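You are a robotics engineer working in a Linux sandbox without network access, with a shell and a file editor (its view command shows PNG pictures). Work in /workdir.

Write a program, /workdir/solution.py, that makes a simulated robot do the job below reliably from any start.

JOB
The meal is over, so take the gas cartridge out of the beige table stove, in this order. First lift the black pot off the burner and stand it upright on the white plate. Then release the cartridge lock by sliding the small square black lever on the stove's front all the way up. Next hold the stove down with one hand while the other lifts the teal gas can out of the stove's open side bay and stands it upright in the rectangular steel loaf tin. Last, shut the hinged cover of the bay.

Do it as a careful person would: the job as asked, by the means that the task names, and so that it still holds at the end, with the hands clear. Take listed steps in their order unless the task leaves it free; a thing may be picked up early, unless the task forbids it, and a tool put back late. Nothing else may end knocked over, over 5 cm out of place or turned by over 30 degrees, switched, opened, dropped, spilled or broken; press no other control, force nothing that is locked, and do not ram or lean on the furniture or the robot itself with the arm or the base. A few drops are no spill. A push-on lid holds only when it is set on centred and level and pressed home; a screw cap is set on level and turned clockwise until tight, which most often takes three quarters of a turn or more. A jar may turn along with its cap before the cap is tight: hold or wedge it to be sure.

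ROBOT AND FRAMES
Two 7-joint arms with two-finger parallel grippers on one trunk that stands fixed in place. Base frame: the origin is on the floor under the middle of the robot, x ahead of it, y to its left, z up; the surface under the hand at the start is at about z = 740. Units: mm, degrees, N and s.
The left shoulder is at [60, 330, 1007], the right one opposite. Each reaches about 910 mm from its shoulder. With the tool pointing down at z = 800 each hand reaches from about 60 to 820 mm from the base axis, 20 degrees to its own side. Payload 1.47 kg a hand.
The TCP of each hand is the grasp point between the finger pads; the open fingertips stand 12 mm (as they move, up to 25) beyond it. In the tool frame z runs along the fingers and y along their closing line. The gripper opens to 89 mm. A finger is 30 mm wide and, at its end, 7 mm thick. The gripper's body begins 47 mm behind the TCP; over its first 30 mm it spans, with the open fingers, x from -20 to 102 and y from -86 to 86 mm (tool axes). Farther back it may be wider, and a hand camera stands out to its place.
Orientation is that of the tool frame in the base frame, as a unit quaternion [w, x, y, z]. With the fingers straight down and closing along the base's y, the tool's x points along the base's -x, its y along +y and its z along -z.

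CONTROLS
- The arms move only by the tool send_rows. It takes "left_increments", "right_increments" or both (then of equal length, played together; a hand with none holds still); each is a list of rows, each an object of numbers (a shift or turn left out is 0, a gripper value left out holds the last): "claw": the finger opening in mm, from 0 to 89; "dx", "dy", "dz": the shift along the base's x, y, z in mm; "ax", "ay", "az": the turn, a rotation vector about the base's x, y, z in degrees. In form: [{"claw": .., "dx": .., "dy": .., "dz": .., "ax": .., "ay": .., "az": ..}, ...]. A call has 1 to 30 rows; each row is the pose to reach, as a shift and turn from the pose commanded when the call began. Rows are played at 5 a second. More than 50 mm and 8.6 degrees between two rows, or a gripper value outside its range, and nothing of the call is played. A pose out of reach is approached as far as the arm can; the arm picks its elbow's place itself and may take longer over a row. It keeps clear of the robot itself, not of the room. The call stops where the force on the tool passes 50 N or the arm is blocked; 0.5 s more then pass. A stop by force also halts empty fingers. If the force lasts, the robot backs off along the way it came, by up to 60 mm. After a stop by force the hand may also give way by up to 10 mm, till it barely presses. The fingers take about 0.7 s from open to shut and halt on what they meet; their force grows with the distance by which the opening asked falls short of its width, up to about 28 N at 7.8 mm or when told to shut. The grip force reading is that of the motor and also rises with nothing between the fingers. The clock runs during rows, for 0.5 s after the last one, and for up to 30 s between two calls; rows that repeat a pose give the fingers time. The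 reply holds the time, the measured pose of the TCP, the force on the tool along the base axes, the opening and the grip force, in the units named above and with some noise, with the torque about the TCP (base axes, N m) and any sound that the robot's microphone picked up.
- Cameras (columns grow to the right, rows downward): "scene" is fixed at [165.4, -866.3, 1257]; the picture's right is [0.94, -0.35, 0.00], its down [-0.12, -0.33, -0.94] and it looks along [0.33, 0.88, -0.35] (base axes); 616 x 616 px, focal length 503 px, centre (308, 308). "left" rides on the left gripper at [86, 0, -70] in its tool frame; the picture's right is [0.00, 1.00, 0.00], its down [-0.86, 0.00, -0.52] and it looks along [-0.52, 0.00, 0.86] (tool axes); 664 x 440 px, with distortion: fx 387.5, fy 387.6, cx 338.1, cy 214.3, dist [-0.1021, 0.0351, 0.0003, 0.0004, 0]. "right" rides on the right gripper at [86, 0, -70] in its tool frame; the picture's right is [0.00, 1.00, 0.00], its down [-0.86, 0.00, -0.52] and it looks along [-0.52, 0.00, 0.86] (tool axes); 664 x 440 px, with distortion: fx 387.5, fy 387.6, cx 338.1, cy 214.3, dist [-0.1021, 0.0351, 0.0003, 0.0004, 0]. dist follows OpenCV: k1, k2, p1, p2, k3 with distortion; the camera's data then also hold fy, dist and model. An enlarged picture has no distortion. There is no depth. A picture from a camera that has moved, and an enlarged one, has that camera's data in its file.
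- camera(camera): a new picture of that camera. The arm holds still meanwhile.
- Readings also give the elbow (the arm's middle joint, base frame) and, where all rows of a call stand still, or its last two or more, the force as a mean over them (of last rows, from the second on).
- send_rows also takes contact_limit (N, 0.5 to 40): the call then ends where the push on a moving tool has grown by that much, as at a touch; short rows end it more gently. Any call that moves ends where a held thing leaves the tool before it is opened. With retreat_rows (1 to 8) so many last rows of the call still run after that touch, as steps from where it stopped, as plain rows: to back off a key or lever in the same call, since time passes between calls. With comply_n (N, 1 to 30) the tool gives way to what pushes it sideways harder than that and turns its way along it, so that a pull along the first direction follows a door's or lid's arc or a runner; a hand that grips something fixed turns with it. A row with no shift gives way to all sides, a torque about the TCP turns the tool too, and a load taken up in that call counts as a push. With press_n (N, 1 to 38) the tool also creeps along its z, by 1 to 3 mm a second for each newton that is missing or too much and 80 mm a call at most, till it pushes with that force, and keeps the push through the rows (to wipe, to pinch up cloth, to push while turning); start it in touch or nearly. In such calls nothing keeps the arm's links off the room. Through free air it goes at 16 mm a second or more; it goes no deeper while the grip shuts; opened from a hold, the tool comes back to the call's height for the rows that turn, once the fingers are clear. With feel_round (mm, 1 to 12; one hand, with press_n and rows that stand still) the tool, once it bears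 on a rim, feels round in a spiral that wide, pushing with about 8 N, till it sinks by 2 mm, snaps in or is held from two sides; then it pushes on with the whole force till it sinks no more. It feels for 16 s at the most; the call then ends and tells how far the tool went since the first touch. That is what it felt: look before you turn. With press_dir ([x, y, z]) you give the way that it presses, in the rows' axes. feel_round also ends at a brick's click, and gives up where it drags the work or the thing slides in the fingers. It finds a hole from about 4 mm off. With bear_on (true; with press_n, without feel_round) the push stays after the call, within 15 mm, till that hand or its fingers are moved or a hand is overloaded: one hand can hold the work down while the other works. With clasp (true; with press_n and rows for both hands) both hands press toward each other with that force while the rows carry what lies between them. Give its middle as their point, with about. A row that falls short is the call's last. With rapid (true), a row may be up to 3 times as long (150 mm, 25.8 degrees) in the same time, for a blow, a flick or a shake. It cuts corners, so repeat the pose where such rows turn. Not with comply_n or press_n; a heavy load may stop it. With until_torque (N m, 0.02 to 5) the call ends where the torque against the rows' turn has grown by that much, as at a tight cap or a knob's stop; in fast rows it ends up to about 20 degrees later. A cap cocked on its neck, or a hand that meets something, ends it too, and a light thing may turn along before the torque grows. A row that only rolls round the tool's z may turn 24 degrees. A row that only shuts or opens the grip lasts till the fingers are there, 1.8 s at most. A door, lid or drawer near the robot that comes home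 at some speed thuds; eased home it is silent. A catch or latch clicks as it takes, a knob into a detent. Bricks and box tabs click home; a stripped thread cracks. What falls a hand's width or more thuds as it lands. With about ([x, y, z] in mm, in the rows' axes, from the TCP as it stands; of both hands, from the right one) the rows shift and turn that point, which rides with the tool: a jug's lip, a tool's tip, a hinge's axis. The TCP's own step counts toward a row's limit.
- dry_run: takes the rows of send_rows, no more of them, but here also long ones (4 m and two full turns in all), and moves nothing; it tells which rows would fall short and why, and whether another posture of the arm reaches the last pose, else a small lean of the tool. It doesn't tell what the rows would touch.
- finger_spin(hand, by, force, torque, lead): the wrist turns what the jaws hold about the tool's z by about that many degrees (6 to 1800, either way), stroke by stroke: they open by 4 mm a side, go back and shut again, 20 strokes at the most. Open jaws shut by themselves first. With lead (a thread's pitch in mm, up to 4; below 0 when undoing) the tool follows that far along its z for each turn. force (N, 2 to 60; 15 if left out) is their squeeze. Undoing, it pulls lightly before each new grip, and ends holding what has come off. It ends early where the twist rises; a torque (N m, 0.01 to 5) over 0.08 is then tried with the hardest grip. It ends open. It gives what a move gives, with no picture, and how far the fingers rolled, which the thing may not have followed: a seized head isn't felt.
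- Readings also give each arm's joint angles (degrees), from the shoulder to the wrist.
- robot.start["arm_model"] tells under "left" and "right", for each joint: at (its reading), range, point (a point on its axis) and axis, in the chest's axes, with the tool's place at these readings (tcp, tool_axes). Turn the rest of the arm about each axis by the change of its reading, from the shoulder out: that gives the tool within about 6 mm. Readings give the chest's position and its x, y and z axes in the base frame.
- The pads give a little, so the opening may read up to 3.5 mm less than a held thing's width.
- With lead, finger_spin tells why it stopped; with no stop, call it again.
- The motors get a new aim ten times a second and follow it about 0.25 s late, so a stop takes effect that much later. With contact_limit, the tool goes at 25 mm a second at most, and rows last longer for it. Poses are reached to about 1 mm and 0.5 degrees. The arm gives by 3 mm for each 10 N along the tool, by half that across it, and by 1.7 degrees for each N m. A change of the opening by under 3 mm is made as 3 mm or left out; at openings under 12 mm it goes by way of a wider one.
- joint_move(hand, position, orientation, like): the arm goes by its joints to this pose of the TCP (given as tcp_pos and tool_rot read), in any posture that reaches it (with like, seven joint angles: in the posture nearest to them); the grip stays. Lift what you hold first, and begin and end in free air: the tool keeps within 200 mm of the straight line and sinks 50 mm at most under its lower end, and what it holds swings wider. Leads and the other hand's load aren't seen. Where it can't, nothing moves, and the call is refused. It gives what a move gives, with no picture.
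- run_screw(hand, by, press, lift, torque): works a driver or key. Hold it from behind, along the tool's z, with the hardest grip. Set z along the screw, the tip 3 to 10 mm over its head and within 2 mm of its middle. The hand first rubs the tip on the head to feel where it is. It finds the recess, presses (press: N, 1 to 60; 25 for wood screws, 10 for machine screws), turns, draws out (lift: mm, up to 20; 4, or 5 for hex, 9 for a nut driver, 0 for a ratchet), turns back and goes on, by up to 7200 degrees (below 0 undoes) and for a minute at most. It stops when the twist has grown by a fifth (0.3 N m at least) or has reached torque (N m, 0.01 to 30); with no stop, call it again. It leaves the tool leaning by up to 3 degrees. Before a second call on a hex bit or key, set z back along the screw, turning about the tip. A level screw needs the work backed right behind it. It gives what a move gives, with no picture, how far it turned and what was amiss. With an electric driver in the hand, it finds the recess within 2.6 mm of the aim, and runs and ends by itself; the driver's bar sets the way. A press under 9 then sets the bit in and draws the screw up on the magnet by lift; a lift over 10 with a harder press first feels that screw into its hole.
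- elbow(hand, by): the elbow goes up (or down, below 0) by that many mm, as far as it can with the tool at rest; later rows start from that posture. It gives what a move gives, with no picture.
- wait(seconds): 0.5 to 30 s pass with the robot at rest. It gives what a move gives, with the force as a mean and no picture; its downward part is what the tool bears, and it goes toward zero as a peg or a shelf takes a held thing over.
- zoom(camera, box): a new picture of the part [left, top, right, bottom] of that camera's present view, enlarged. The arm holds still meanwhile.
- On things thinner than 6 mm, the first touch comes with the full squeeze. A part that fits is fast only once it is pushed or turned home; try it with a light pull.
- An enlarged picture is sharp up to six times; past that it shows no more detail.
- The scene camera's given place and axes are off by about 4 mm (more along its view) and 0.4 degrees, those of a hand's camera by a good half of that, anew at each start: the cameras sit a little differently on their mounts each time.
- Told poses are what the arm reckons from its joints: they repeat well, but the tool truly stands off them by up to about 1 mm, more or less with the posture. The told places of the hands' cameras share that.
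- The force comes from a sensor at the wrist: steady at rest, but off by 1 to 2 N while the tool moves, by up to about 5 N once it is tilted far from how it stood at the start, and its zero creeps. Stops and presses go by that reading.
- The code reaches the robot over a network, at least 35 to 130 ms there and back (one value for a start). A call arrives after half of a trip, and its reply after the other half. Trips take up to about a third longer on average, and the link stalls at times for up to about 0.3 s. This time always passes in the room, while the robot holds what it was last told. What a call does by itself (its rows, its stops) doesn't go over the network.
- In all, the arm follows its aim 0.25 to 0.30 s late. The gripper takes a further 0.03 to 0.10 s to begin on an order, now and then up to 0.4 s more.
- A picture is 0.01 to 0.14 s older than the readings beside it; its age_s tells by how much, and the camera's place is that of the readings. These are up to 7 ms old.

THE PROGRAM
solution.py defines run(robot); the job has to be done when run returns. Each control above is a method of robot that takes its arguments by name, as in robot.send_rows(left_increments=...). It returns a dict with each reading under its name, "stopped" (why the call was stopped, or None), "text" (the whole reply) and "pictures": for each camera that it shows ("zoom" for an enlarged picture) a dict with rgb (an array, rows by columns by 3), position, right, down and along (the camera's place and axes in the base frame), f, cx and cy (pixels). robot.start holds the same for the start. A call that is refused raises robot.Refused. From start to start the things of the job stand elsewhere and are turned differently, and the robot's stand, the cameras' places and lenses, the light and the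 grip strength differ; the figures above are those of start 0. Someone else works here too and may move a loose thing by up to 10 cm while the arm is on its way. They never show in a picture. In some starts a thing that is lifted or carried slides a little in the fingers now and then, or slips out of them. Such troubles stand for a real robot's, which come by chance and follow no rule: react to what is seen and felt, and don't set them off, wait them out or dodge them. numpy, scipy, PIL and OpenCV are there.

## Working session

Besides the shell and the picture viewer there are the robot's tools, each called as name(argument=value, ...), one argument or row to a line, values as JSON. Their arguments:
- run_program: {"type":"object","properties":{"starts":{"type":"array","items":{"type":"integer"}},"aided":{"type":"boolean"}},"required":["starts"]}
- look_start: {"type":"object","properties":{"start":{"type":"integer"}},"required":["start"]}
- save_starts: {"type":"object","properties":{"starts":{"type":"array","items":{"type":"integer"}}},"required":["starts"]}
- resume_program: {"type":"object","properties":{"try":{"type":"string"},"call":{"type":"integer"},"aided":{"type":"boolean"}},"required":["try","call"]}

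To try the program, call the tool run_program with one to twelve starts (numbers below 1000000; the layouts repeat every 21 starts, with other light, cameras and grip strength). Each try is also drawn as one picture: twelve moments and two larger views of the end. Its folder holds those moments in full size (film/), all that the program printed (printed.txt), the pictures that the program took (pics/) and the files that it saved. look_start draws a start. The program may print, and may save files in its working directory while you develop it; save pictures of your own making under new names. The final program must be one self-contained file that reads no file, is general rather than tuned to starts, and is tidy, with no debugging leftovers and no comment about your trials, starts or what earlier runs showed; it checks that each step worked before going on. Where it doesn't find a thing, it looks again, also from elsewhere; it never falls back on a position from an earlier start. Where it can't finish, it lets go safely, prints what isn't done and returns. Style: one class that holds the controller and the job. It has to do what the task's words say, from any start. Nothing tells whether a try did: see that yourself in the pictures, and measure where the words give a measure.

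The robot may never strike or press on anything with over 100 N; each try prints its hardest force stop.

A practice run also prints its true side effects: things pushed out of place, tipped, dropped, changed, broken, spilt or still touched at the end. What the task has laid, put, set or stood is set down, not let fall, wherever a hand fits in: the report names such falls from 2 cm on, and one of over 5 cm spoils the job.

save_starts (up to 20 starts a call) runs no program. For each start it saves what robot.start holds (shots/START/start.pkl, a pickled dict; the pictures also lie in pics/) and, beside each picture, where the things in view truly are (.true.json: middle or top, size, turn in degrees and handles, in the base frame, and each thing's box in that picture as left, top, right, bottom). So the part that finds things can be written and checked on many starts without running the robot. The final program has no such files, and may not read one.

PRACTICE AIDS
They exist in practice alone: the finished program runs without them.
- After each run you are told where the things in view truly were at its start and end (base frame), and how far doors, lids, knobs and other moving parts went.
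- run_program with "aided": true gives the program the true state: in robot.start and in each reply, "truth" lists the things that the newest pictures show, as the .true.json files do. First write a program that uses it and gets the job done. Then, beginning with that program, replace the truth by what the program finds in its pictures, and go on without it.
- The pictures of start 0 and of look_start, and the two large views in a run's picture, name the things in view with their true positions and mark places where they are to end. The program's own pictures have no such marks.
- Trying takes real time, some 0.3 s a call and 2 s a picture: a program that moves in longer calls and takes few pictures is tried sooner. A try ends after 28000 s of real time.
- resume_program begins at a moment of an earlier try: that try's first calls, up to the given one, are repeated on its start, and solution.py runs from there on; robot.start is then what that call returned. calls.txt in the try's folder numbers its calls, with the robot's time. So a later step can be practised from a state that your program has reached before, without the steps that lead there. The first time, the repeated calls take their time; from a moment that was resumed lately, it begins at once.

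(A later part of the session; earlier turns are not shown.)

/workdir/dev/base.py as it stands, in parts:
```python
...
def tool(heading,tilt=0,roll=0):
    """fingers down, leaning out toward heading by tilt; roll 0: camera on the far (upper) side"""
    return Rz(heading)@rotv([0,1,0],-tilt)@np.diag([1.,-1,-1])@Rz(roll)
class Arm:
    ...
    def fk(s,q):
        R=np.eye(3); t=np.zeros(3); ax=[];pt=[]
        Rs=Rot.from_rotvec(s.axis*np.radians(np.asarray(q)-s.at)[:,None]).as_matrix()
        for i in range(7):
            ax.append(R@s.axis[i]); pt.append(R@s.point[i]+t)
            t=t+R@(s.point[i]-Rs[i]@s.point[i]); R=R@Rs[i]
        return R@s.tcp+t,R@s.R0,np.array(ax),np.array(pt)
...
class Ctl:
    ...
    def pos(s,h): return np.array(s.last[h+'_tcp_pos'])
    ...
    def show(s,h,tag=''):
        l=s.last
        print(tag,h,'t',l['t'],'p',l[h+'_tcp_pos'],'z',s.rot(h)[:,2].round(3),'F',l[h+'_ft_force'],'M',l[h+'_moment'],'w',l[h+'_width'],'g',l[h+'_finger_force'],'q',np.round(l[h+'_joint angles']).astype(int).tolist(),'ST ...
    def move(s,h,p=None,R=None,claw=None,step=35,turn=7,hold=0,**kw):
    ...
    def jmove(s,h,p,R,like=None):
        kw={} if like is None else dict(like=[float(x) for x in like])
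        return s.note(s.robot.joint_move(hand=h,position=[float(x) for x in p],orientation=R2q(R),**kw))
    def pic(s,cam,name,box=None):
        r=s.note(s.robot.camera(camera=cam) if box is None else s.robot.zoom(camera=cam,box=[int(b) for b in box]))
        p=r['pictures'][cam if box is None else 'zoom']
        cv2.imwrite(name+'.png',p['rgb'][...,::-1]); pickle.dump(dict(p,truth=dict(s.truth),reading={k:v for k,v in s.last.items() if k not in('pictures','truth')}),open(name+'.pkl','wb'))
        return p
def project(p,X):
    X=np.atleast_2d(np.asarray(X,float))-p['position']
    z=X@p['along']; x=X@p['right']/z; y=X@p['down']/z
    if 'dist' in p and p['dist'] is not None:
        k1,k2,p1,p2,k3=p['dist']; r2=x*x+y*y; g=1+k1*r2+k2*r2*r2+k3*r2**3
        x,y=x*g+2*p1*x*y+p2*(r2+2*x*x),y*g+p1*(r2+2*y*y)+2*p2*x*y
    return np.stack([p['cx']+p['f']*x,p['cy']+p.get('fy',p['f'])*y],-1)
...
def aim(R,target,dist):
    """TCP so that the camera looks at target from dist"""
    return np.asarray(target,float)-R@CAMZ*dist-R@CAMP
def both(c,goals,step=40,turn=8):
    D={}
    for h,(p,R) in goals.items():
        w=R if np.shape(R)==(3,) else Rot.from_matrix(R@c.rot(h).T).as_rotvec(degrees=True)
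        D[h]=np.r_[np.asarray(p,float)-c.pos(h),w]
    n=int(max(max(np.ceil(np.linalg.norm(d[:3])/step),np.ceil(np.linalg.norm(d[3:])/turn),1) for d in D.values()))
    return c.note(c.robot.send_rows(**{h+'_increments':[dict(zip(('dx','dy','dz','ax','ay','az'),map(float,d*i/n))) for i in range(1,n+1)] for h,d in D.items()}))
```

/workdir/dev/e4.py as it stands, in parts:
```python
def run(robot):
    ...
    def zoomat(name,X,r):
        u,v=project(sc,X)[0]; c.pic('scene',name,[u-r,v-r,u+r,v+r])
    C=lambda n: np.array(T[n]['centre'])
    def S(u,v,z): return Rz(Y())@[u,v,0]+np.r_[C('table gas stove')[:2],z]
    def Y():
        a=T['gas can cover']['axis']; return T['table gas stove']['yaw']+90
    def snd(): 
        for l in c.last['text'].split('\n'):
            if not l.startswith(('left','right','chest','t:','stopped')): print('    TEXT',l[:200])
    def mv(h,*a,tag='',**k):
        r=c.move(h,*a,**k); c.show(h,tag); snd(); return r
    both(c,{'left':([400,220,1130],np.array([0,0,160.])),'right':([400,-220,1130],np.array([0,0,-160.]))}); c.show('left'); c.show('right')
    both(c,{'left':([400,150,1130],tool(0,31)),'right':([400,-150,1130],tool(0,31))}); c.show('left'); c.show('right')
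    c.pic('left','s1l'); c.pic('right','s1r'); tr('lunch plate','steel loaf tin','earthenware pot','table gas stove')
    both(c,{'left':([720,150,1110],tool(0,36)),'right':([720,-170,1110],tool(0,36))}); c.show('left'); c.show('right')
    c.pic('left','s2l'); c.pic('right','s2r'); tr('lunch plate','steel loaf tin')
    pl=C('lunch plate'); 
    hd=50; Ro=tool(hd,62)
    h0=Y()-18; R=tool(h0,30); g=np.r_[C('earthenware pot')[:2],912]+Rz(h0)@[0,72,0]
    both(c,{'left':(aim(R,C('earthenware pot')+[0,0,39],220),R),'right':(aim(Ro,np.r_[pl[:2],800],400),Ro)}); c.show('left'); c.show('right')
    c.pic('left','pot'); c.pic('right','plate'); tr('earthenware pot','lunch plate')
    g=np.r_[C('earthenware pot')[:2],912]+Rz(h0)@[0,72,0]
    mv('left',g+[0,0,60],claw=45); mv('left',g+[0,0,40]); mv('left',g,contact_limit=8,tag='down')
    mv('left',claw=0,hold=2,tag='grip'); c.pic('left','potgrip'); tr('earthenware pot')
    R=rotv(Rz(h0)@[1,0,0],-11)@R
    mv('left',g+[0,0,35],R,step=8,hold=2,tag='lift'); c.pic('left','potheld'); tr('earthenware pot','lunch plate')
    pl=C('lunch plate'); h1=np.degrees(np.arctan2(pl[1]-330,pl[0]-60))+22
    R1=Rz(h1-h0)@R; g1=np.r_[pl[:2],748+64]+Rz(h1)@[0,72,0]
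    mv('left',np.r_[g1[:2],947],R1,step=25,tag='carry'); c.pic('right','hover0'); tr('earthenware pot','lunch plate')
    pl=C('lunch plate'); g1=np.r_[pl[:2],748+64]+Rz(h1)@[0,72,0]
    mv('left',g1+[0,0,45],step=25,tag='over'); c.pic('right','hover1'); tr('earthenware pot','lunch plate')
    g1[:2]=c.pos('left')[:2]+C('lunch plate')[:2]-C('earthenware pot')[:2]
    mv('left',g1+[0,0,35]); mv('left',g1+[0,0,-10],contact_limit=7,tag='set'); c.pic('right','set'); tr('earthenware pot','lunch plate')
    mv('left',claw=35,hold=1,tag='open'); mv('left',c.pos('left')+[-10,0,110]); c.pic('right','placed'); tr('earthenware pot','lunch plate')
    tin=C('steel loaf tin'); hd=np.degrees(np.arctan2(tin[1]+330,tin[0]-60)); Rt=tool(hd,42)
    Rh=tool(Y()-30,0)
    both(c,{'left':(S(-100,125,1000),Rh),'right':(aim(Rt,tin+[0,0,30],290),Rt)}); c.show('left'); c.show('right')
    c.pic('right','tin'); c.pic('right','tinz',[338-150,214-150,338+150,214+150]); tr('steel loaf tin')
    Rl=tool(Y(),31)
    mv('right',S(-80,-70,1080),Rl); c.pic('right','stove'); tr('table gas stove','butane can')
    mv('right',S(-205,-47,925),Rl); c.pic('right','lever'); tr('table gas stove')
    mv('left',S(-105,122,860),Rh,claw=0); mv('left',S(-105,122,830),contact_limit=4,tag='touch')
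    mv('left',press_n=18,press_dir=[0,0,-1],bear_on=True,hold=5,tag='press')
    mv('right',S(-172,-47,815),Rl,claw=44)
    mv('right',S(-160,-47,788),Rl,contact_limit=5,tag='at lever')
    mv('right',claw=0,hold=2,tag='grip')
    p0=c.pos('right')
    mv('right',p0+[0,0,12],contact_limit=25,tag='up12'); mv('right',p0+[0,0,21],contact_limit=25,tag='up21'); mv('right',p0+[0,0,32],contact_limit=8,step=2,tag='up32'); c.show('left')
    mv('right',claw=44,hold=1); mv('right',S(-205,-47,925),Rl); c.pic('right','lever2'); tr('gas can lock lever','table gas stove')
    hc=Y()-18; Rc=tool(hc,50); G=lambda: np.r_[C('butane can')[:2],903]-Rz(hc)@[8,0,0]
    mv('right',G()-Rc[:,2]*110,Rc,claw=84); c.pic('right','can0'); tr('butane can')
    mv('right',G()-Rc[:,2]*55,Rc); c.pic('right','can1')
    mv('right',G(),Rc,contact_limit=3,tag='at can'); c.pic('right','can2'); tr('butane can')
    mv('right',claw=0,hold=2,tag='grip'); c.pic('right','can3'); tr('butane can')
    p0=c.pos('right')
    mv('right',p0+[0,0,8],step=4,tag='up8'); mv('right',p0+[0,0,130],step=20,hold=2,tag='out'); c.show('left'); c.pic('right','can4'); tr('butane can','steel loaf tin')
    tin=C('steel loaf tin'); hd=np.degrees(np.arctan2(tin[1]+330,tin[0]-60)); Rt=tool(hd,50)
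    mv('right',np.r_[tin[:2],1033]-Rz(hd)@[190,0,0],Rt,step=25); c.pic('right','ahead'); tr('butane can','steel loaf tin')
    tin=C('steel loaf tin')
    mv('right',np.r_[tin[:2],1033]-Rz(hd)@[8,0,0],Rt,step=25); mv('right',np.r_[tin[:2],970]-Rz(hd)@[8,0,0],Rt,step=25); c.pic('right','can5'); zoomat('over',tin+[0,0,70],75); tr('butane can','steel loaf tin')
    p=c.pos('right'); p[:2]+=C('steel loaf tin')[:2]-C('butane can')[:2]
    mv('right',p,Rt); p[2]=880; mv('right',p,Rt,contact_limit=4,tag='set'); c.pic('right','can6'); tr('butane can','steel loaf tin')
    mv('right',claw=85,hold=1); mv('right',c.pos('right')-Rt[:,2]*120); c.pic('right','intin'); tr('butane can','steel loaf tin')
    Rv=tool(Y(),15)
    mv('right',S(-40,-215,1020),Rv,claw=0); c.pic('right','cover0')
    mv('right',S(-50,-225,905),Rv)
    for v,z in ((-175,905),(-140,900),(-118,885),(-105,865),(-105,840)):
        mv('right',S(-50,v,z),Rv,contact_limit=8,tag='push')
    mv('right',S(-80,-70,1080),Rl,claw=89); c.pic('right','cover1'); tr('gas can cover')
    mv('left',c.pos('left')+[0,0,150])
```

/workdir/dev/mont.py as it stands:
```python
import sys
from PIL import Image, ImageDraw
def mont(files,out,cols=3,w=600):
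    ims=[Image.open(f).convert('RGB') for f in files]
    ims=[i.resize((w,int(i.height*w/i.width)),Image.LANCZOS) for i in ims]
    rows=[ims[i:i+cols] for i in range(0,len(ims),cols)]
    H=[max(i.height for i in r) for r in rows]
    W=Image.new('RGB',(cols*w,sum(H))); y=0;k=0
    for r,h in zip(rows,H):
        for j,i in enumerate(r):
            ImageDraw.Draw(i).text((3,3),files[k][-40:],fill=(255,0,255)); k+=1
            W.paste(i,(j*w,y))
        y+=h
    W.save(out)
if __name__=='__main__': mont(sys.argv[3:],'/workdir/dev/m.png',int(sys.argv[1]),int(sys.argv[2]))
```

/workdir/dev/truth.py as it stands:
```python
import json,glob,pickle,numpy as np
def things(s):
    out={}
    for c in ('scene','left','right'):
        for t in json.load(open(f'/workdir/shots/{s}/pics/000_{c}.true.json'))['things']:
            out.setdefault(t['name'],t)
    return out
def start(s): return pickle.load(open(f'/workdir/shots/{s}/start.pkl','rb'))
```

```bash
cd /workdir/runs; F() { sed -E 's/ z \[[^]]*\]//; s/; the commanded pose now.*//; s/the force on the tool changed by as much as was asked/touch/; s/, /,/g; s/\.0([],} ])/\1/g' | cut -c1-230; }; echo == 0; sed -n '73,82p' 007_start0/log.txt | F; echo == 6; tail -n 6 007_start6/log.txt | F; echo == 7; sed -n '1,18p' 007_start7/log.txt | grep -v TRUE | F; echo == 13;  sed -n '36,46p' 007_start13/log.txt | grep -v TRUE| F; for s in 0 2 6 11 13; do echo; grep -h -A1 -E '^(lift|set) left' 007_start$s/log.txt | F | sed 's/ q \[.*//'; done; python3 ../dev/mont.py 4 450 007_start0/{s1l,s1r,s2l,s2r,plate,hover1,placed,tin,stove,can1,can4,ahead}.png
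```

```text
== 0
 right t 74 p [579.6,-266.6,1032.8] F [0.8,0.1,0] M [-0.01,0.07,-0.01] w 0 g 21.3 q [31,-15,-30,143,-45,1,36] STOP stopped in row 10 (right hand): the held thing left the tool; the commanded pose is now the measured one
   TRUE butane can {'centre': [544,-334,795],'yaw': 168,'tilt': 77}
   TRUE steel loaf tin {'centre': [768,-244,770],'yaw': 2,'tilt': 0}
 right t 77.1 p [759.8,-244.3,1033.9] F [0.5,0.2,0.3] M [-0.02,0.07,-0.03] w 0 g 21.1 q [37,22,-31,104,41,9,-31]  
 right t 78.4 p [759.7,-245,969.9] F [0.6,0.3,0.3] M [-0.04,0.08,-0.03] w 0 g 21.5 q [26,26,-15,105,52,0,-44]  
   TRUE butane can {'centre': [544,-334,795],'yaw': 168,'tilt': 77}
   TRUE steel loaf tin {'centre': [768,-244,770],'yaw': 2,'tilt': 0}
 right t 80.8 p [929.6,-177.8,970.1] F [0.8,0.1,0.3] M [-0.01,0.11,-0.01] w 0 g 21.4 q [14,77,-24,18,23,36,0]  
set right t 82.4 p [930.7,-178.4,967.1] F [0.5,0.2,0.4] M [-0.03,0.08,-0.03] w 0 g 21.7 q [15,76,-23,22,22,34,-1]  
   TRUE butane can {'centre': [544,-334,795],'yaw': 168,'tilt': 77}
== 6
 right t 76.1 p [532.5,-240.2,1033.3] F [-0.3,0.8,1.6] M [-0.11,0.21,-0.06] w 21.8 g 1.9 q [-3,-24,10,150,-40,4,48] STOP stopped in row 10 (right hand): the held thing left the tool; the commanded pose is now the measured one
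    TEXT heard: thud
   TRUE butane can {'centre': [461,-337,790],'yaw': -147,'tilt': 81}
   TRUE steel loaf tin {'centre': [762,-277,770],'yaw': 80,'tilt': 0}
 right t 78.7 p [754.6,-277.6,1033.4] F [0,1.1,1.9] M [-0.14,0.23,-0.07] w 0 g 21.8 q [-12,18,16,108,-20,5,16]  
 right t 80 p [752.8,-277.2,969.6] F [0.1,0.8,1.9] M [-0.12,0.27,-0.05] w 0 g 22.2 q [-1,23,2,111,-27,-5,24]  
== 7
 left t 2.4 p [393.3,128,1110.5] F [-0.1,0.1,0.2] M [-0.01,-0.01,-0.01] w 88.7 g 0 q [24,-17,6,110,2,86,-78]  
 right t 2.4 p [438,-317.9,1086.3] F [0.1,0.2,0.2] M [-0.03,0.02,0] w 88.7 g 0.1 q [-140,-98,24,106,74,155,175]  
 left t 3.2 p [393.9,128.7,1112] F [0,-0.1,-0.2] M [0,0.01,-0.01] w 88.7 g 0.1 q [23,-18,6,112,3,84,-72]  
 right t 3.2 p [438.3,-317.7,1086.7] F [0.1,0.1,0.1] M [-0.02,0.02,0] w 88.7 g 0 q [-139,-98,24,106,74,155,175]  
 left t 4.1 p [416,130.3,1111.9] F [0.1,0,0.2] M [0,0.01,-0.01] w 88.7 g 0.1 q [21,-17,6,112,3,80,-68]  
 right t 4.1 p [438.1,-317.6,1086.8] F [0.3,0,0] M [-0.01,0.05,0] w 88.7 g 0.1 q [-139,-98,24,106,74,155,175]  
 left t 5 p [414.5,119.8,1105.8] F [0,0.2,-0.1] M [-0.04,0,-0.01] w 88.7 g 0.1 q [21,-19,7,115,5,77,-61]  
 right t 5 p [438.1,-317.5,1086.8] F [0.3,-0.1,0] M [0,0.04,0] w 88.7 g 0 q [-139,-98,24,106,74,155,175]  
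 left t 6.7 p [451,80,972.4] F [-0.3,-0.1,0.3] M [0.01,-0.04,0] w 45.3 g 0 q [22,-6,10,125,4,54,-58]  
 left t 7.5 p [451.4,79.7,952.9] F [0.1,0.3,3] M [0.05,0.07,-0.03] w 45.3 g 0.7 q [22,-5,10,127,4,51,-58]  
== 13
 left t 35.7 p [605.9,82,925.6] F [0.7,0,0.3] M [0.04,0.08,-0.03] w 34.3 g 0.2 q [37,12,-12,124,14,14,8]  
 left t 38.7 p [228.8,145.7,999.9] F [0.5,-0.1,-0.3] M [0.01,0.07,-0.01] w 34.3 g 0 q [49,-47,-1,150,-1,77,22]  
 right t 38.7 p [805,-41.8,975.1] F [-0.6,-0.2,-0.1] M [0.02,-0.08,0] w 88.9 g 0 q [176,-49,-141,71,-50,30,27]  
 right t 42.9 p [261.2,-47.7,1080.1] F [-0.5,0.3,1.4] M [-0.05,0.03,-0.04] w 88.9 g 0.1 q [165,81,-133,138,43,79,12]  
 right t 44.9 p [158.1,-35,951.6] F [0.4,-0.2,1] M [0.02,0.1,0.02] w 88.9 g 0.1 q [175,118,-122,149,64,102,20]  

lift left t 21 p [472.1,163.3,946.6] F [0.5,0.1,-7.3] M [0.64,-0.05,-0.03] w 10.9 g 27.8
   TRUE earthenware pot {'centre': [449,93,926],'yaw': 90,'tilt': 4}
--
set left t 31.1 p [822.9,27.6,806.9] F [-0.6,0.1,0.2] M [0.5,0.15,-0.03] w 10.9 g 27.8
   TRUE earthenware pot {'centre': [817,-47,789],'yaw': 103,'tilt': 5}

lift left t 22.2 p [390.2,133.1,946.6] F [0,0,-8.5] M [0.62,-0.11,0] w 10.8 g 27.8
   TRUE earthenware pot {'centre': [380,62,925],'yaw': 99,'tilt': 3}
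--
set left t 34 p [846.2,288.5,809.5] F [1,-0.5,-3.9] M [0.5,0.1,0.01] w 10.4 g 28.4
   TRUE earthenware pot {'centre': [864,220,790],'yaw': 122,'tilt': 6}

lift left t 22.4 p [422.3,163.3,946.4] F [-0.2,0,-8.1] M [0.6,-0.18,-0.03] w 10.7 g 27.9
   TRUE earthenware pot {'centre': [398,93,926],'yaw': 89,'tilt': 4}
--
set left t 32.1 p [860.2,238.1,814.2] F [-0.1,0.6,-5] M [0.55,0.15,-0.05] w 10.7 g 27.9
   TRUE earthenware pot {'centre': [875,164,789],'yaw': 119,'tilt': 5}

lift left t 21.5 p [420.5,128.7,946.4] F [0.4,0.3,-8.2] M [0.53,-0.19,-0.03] w 10.8 g 27.8
   TRUE earthenware pot {'centre': [393,60,927],'yaw': 86,'tilt': 4}
--
set left t 31.3 p [843.4,235.2,807] F [-0.8,0.3,-3.7] M [0.51,0.11,-0.01] w 10.8 g 28
   TRUE earthenware pot {'centre': [856,162,789],'yaw': 118,'tilt': 5}

lift left t 22.2 p [352.1,142.9,946] F [0.3,-0.2,-8.2] M [0.64,-0.13,-0.02] w 10.8 g 27.9
   TRUE earthenware pot {'centre': [335,70,925],'yaw': 94,'tilt': 4}
--
set left t 31.9 p [616,81.9,815.7] F [0.2,-0.8,-5.7] M [0.59,-0.01,0] w 10.8 g 27.7
   TRUE earthenware pot {'centre': [605,6,789],'yaw': 99,'tilt': 5}
```

View /workdir/dev/m.png

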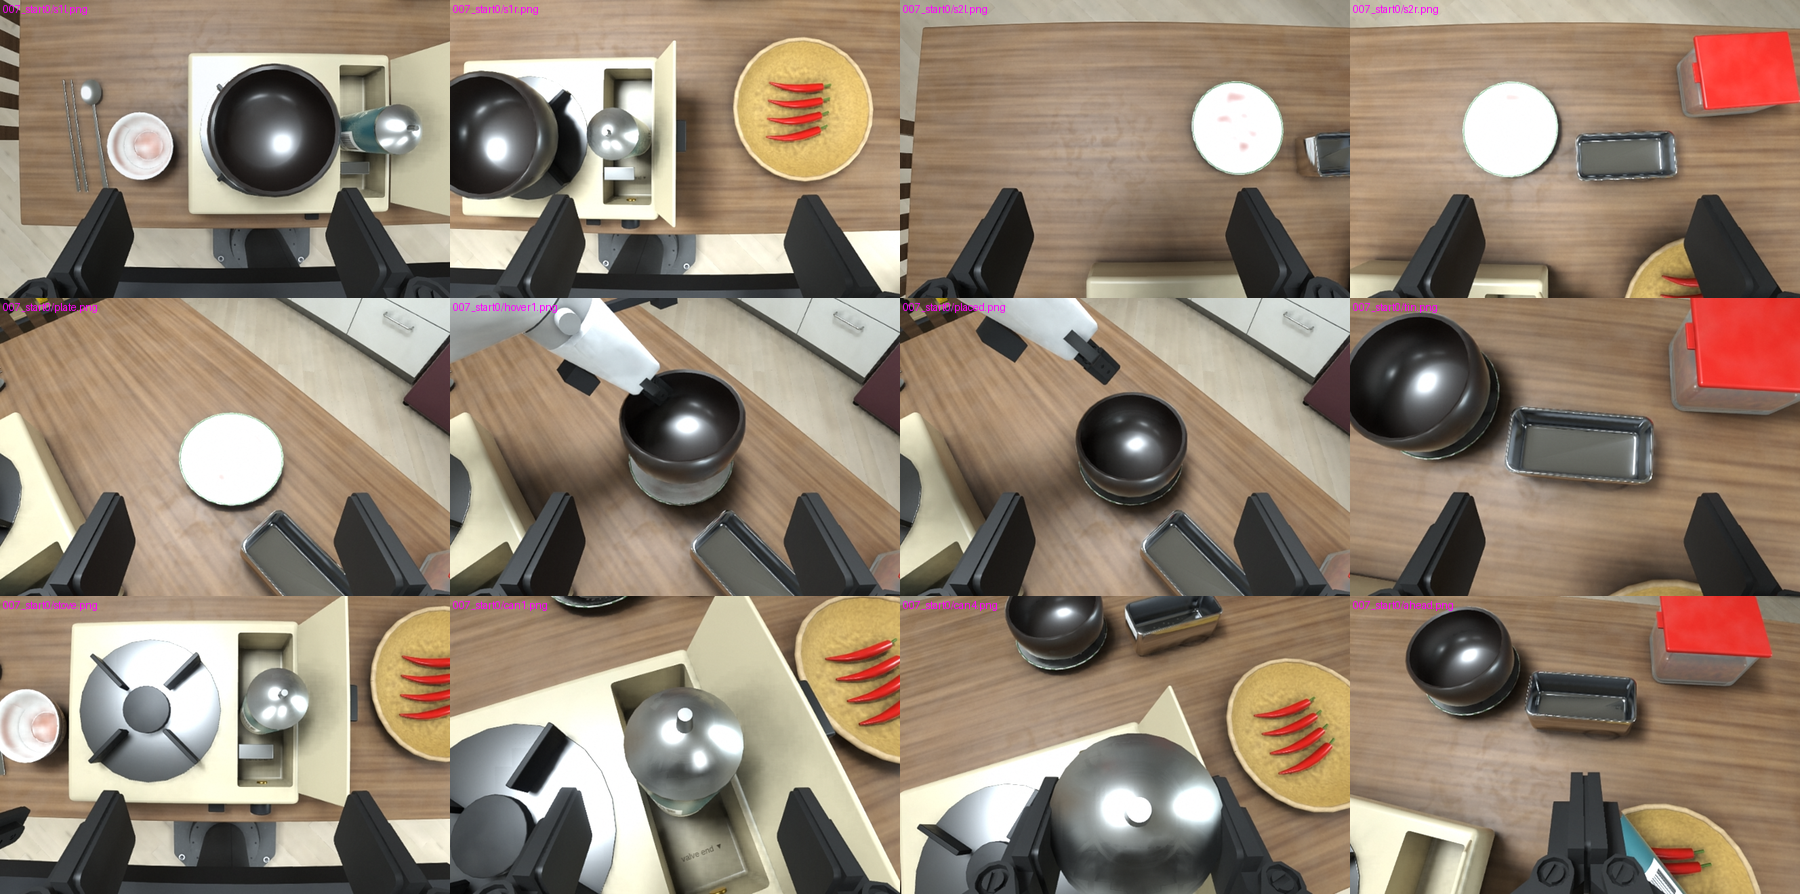

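```bash
cd /workdir/runs; for s in 13 2 11; do echo == $s; for h in right left; do grep -E "(^| )$h t " 007_start$s/log.txt | sed -E 's/.*t ([0-9.]+) p \[([-0-9]+)\.[0-9], ([-0-9]+)\.[0-9], ([-0-9]+)\.[0-9]\].* q (\[[^]]*\]).*/\2,\3,\4 \5/; s/, /,/g' | awk '{split($1,a,","); d=(a[1]-x)^2+(a[2]-y)^2+(a[3]-z)^2; if(d>3600){printf "%s %s | ", $1,$2; x=a[1];y=a[2];z=a[3]}}'; echo; echo; done; done; cd ..; python3 -c "
import sys; sys.path.insert(0,'dev')
from truth import *
for s in range(40):
    d=start(s); print(s,np.round(d['left_joint angles']).astype(int).tolist(),np.round(d['right_joint angles']).astype(int).tolist(),d['left_tool_rot'][1:3],d['right_tool_rot'][1:3]) if abs(d['left_joint angles'][0]-55)>30 or abs(d['right_joint angles'][0]-65)>35 or abs(d['right_tool_rot'][2])<.99 or abs(d['left_tool_rot'][2])<.99  else 0
"
```

```text
== 13
399,-220,1129 [42,-24,-18,112,-7,91,6] | 399,-149,1130 [36,-38,1,134,-20,60,43] | 719,-169,1111 [26,15,-12,90,-9,41,20] | 489,-134,1033 [77,-40,-47,151,64,-3,-95] | 805,-41,975 [176,-49,-141,71,-50,30,27] | 261,-47,1080 [165,81,-133,138,43,79,12] | 158,-35,951 [175,118,-122,149,64,102,20] | 256,-66,973 [173,113,-110,150,55,79,34] | 337,-86,902 [167,98,-92,156,67,54,32] | 337,-86,1033 [159,95,-117,148,49,62,24] | 694,-85,1033 [74,26,-56,107,66,14,-49] | 864,-18,1032 [38,65,-49,39,58,39,-19] | 864,-19,969 [42,67,-48,48,65,31,-27] | 864,-19,899 [41,72,-43,49,67,24,-31] | 778,-52,976 [55,44,-42,85,70,18,-46] | 312,-189,1019 [156,70,-143,150,38,79,-10] | 302,-199,904 [160,74,-127,166,53,69,-13] | 297,-114,900 [161,73,-116,157,60,69,-3] | 263,-47,1080 [162,83,-134,137,46,82,10] | 

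400,219,1130 [25,-22,-6,112,-2,90,0] | 399,149,1129 [22,-39,11,134,-11,58,35] | 720,150,1110 [13,16,5,87,-17,43,27] | 299,81,1042 [34,-48,18,152,-4,50,37] | 351,142,971 [29,-46,9,164,-8,34,28] | 617,77,949 [35,11,-11,120,10,18,10] | 616,78,855 [30,22,-4,123,21,4,1] | 605,82,925 [37,12,-12,124,14,14,8] | 228,145,999 [49,-47,-1,150,-1,77,22] | 223,142,859 [49,-38,0,168,0,49,23] | 223,142,987 [47,-47,1,152,1,75,22] | 

== 2
400,-219,1129 [29,-22,-9,112,-3,90,2] | 399,-150,1130 [25,-39,9,134,-13,59,37] | 719,-170,1111 [16,15,0,89,-14,42,23] | 747,77,1033 [-3,46,46,84,0,3,-35] | 584,9,975 [27,10,6,124,-5,4,4] | 313,-63,1079 [38,-41,15,142,-13,56,49] | 186,-58,924 [50,-48,35,165,-5,45,73] | 219,-52,815 [20,-28,58,170,-22,15,90] | 185,-58,924 [61,-43,22,165,-19,47,84] | 309,-82,974 [36,-38,31,158,-41,48,101] | 392,-97,902 [14,-19,35,155,-72,33,120] | 392,-97,1033 [26,-34,23,150,-45,42,88] | 486,-54,1032 [49,-18,-22,147,-39,0,31] | 637,43,1032 [58,17,-24,109,32,5,-25] | 638,43,970 [46,23,-9,110,46,-3,-40] | 639,43,895 [23,32,19,111,44,-17,-46] | 561,-7,972 [20,8,22,131,48,-12,-44] | 373,-201,1020 [43,-41,-15,146,-17,61,29] | 365,-212,904 [40,-36,-18,163,-23,40,31] | 353,-128,900 [45,-26,-8,157,-18,37,43] | 313,-64,1080 [48,-40,9,142,-20,58,56] | 

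399,220,1130 [15,-22,2,111,1,91,-3] | 400,150,1129 [11,-41,18,135,-3,57,29] | 719,149,1111 [3,17,18,87,-23,44,30] | 343,68,1040 [21,-41,26,147,0,46,35] | 388,133,971 [17,-37,18,158,-2,30,26] | 847,289,948 [8,46,-9,65,12,38,13] | 847,287,856 [8,52,-8,70,14,26,12] | 835,288,918 [9,45,-9,73,12,31,13] | 267,126,1000 [35,-38,7,144,5,74,18] | 262,123,859 [35,-27,11,161,7,46,18] | 262,123,987 [34,-38,9,146,6,72,18] | 

== 11
399,-219,1130 [58,-27,-29,112,-13,92,12] | 400,-150,1129 [50,-39,-9,133,-29,63,50] | 718,-169,1111 [42,16,-30,90,-1,41,16] | 739,20,1033 [4,33,30,88,59,11,-82] | 556,12,975 [51,6,-15,128,10,3,-8] | 310,-49,1080 [65,-32,-1,135,-31,68,77] | 185,-20,924 [70,-26,15,153,-31,55,105] | 218,-21,814 [58,-7,17,156,-53,36,123] | 186,-21,924 [67,-27,18,153,-29,54,104] | 303,-66,973 [54,-22,20,147,-47,67,117] | 382,-97,903 [43,-12,13,150,-66,51,126] | 381,-96,1034 [47,-26,11,142,-51,62,103] | 459,-54,1032 [59,-24,-32,148,-57,5,44] | 609,48,1033 [75,16,-39,113,44,6,-35] | 609,48,969 [57,20,-17,112,66,-2,-58] | 608,48,895 [58,30,-19,102,122,1,-110] | 532,-3,972 [58,7,-14,121,114,-7,-106] | 341,-196,1020 [144,70,-137,146,43,81,-10] | 332,-206,904 [150,72,-122,162,57,68,-13] | 335,-120,900 [149,72,-113,152,62,69,-1] | 309,-49,1080 [156,76,-130,134,43,76,14] | 

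400,219,1129 [20,-22,-1,112,0,90,-2] | 399,150,1129 [17,-40,14,134,-7,58,32] | 719,149,1111 [8,16,12,87,-20,44,29] | 363,74,1041 [25,-39,18,148,2,41,19] | 420,127,972 [21,-29,10,155,0,24,9] | 421,128,911 [19,-21,12,160,-2,11,12] | 843,233,946 [19,48,-20,64,22,40,10] | 844,232,858 [18,54,-16,69,24,28,7] | 298,146,999 [43,-35,-4,142,-3,72,7] | 294,143,859 [43,-24,-4,159,-2,45,7] | 294,143,987 [41,-35,-2,145,-1,70,7] | 

7 [34, -9, 6, 106, 1, 83, -140] [-72, -26, 52, 116, 20, 81, 154] [-0.001, 1.0] [-0.001, 1.0]
```

```bash
cd /workdir; cat >> dev/base.py <<'E'
def posture(arm,p,R):
    """elbow-up solution with the least roll in upper arm and forearm"""
    best=None; d=p-R[:,2]*246-arm.point[0]
    az=np.degrees(np.arctan2(d[1],d[0]))*arm.axis[0][2]
    W=np.array([0,0,1.,0,.25,0,.1])
    for j5,j6 in((0,45),(0,-25),(60,40),(-60,40)):
        q=np.array([az,0,0,120,j5,j6,0.])
        for it in range(60):
            tp,tR,ax,pt=arm.fk(q)
            e=np.r_[p-tp,Rot.from_matrix(R@tR.T).as_rotvec()*300]
            J=np.vstack([np.cross(ax,tp-pt).T,ax.T*300])
            k=100 if it<45 else 0
            dq=np.linalg.solve(J.T@J+np.diag(k*W+400),J.T@e-k*W*np.radians(q))
            dq*=min(1,0.3/np.abs(dq).max())
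            q=np.clip(q+np.degrees(dq),arm.range[:,0]+5,arm.range[:,1]-5)
        cost=np.linalg.norm(e)*2+W@np.radians(q)**2+(q[5]<0)*.15
        if best is None or cost<best[0]: best=cost,q,np.linalg.norm(e)
    return best[1:]
E
python3 - <<'E'
s=open('/workdir/dev/e4.py').read()
a=s.index("    both(c,{'left':([400,220,1130]"); b=s.index("    c.pic('left','s1l')")
s=s[:a]+"""    def jm(h,p,R):
        q,e=posture(c.arm[h],np.array(p,float),R); t=c.last['t']
        try: c.jmove(h,p,R,q)
        except robot.Refused as x: print('REFUSED',x); c.move(h,p,R)
        c.show(h,'jm %s %.1f dt %.1f'%(q.round().astype(int).tolist(),e,c.last['t']-t))
    jm('right',[400,-300,1130],tool(0,31)); jm('left',[400,150,1130],tool(0,31)); jm('right',[400,-150,1130],tool(0,31))
"""+s[b:]
s=s.replace("u,v=project(sc,X)[0];","u,v=np.clip(project(sc,X)[0],r,616-r);")
s=s.replace("both(c,{'left':(aim(R,C('earthenware pot')+[0,0,39],220),R),'right':(aim(Ro,np.r_[pl[:2],800],400),Ro)}); c.show('left'); c.show('right')","jm('left',aim(R,C('earthenware pot')+[0,0,39],220),R); jm('right',aim(Ro,np.r_[pl[:2],800],400),Ro)")
s=s.replace("both(c,{'left':(S(-100,125,1000),Rh),'right':(aim(Rt,tin+[0,0,30],290),Rt)}); c.show('left'); c.show('right')","mv('left',c.pos('left')+[-30,0,100]); jm('left',S(-100,125,1020),Rh); jm('right',aim(Rt,tin+[0,0,30],290),Rt)")
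s=s.replace("mv('right',S(-80,-70,1080),Rl); c.pic('right','stove')","mv('right',c.pos('right')+[-20,0,60]); jm('right',S(-80,-70,1080),Rl); c.pic('right','stove')")
s=s.replace("mv('right',S(-40,-215,1020),Rv,claw=0)","mv('right',c.pos('right')+[0,0,50],claw=0); jm('right',S(-40,-215,1020),Rv)")
s=s.replace(",-11)@R",",-7.5)@R").replace("p0+[0,0,130]","p0+[0,0,178]").replace("1033","1081").replace("[190,0,0]","[200,0,0]")
open('/workdir/dev/e4.py','w').write(s)
E
cat dev/base.py dev/e4.py > solution.py; grep -h -A1 "^ left t" runs/007_start{0,2,6,11,13}/log.txt | grep "TRUE earth" | grep 787
```

```text
   TRUE earthenware pot {'centre': [816.0, -48.0, 787.0], 'yaw': 104.0, 'tilt': 2}
   TRUE earthenware pot {'centre': [865.0, 218.0, 787.0], 'yaw': 122.0, 'tilt': 3}
   TRUE earthenware pot {'centre': [876.0, 163.0, 787.0], 'yaw': 119.0, 'tilt': 3}
   TRUE earthenware pot {'centre': [857.0, 161.0, 787.0], 'yaw': 119.0, 'tilt': 3}
   TRUE earthenware pot {'centre': [606.0, 6.0, 787.0], 'yaw': 100.0, 'tilt': 3}
```

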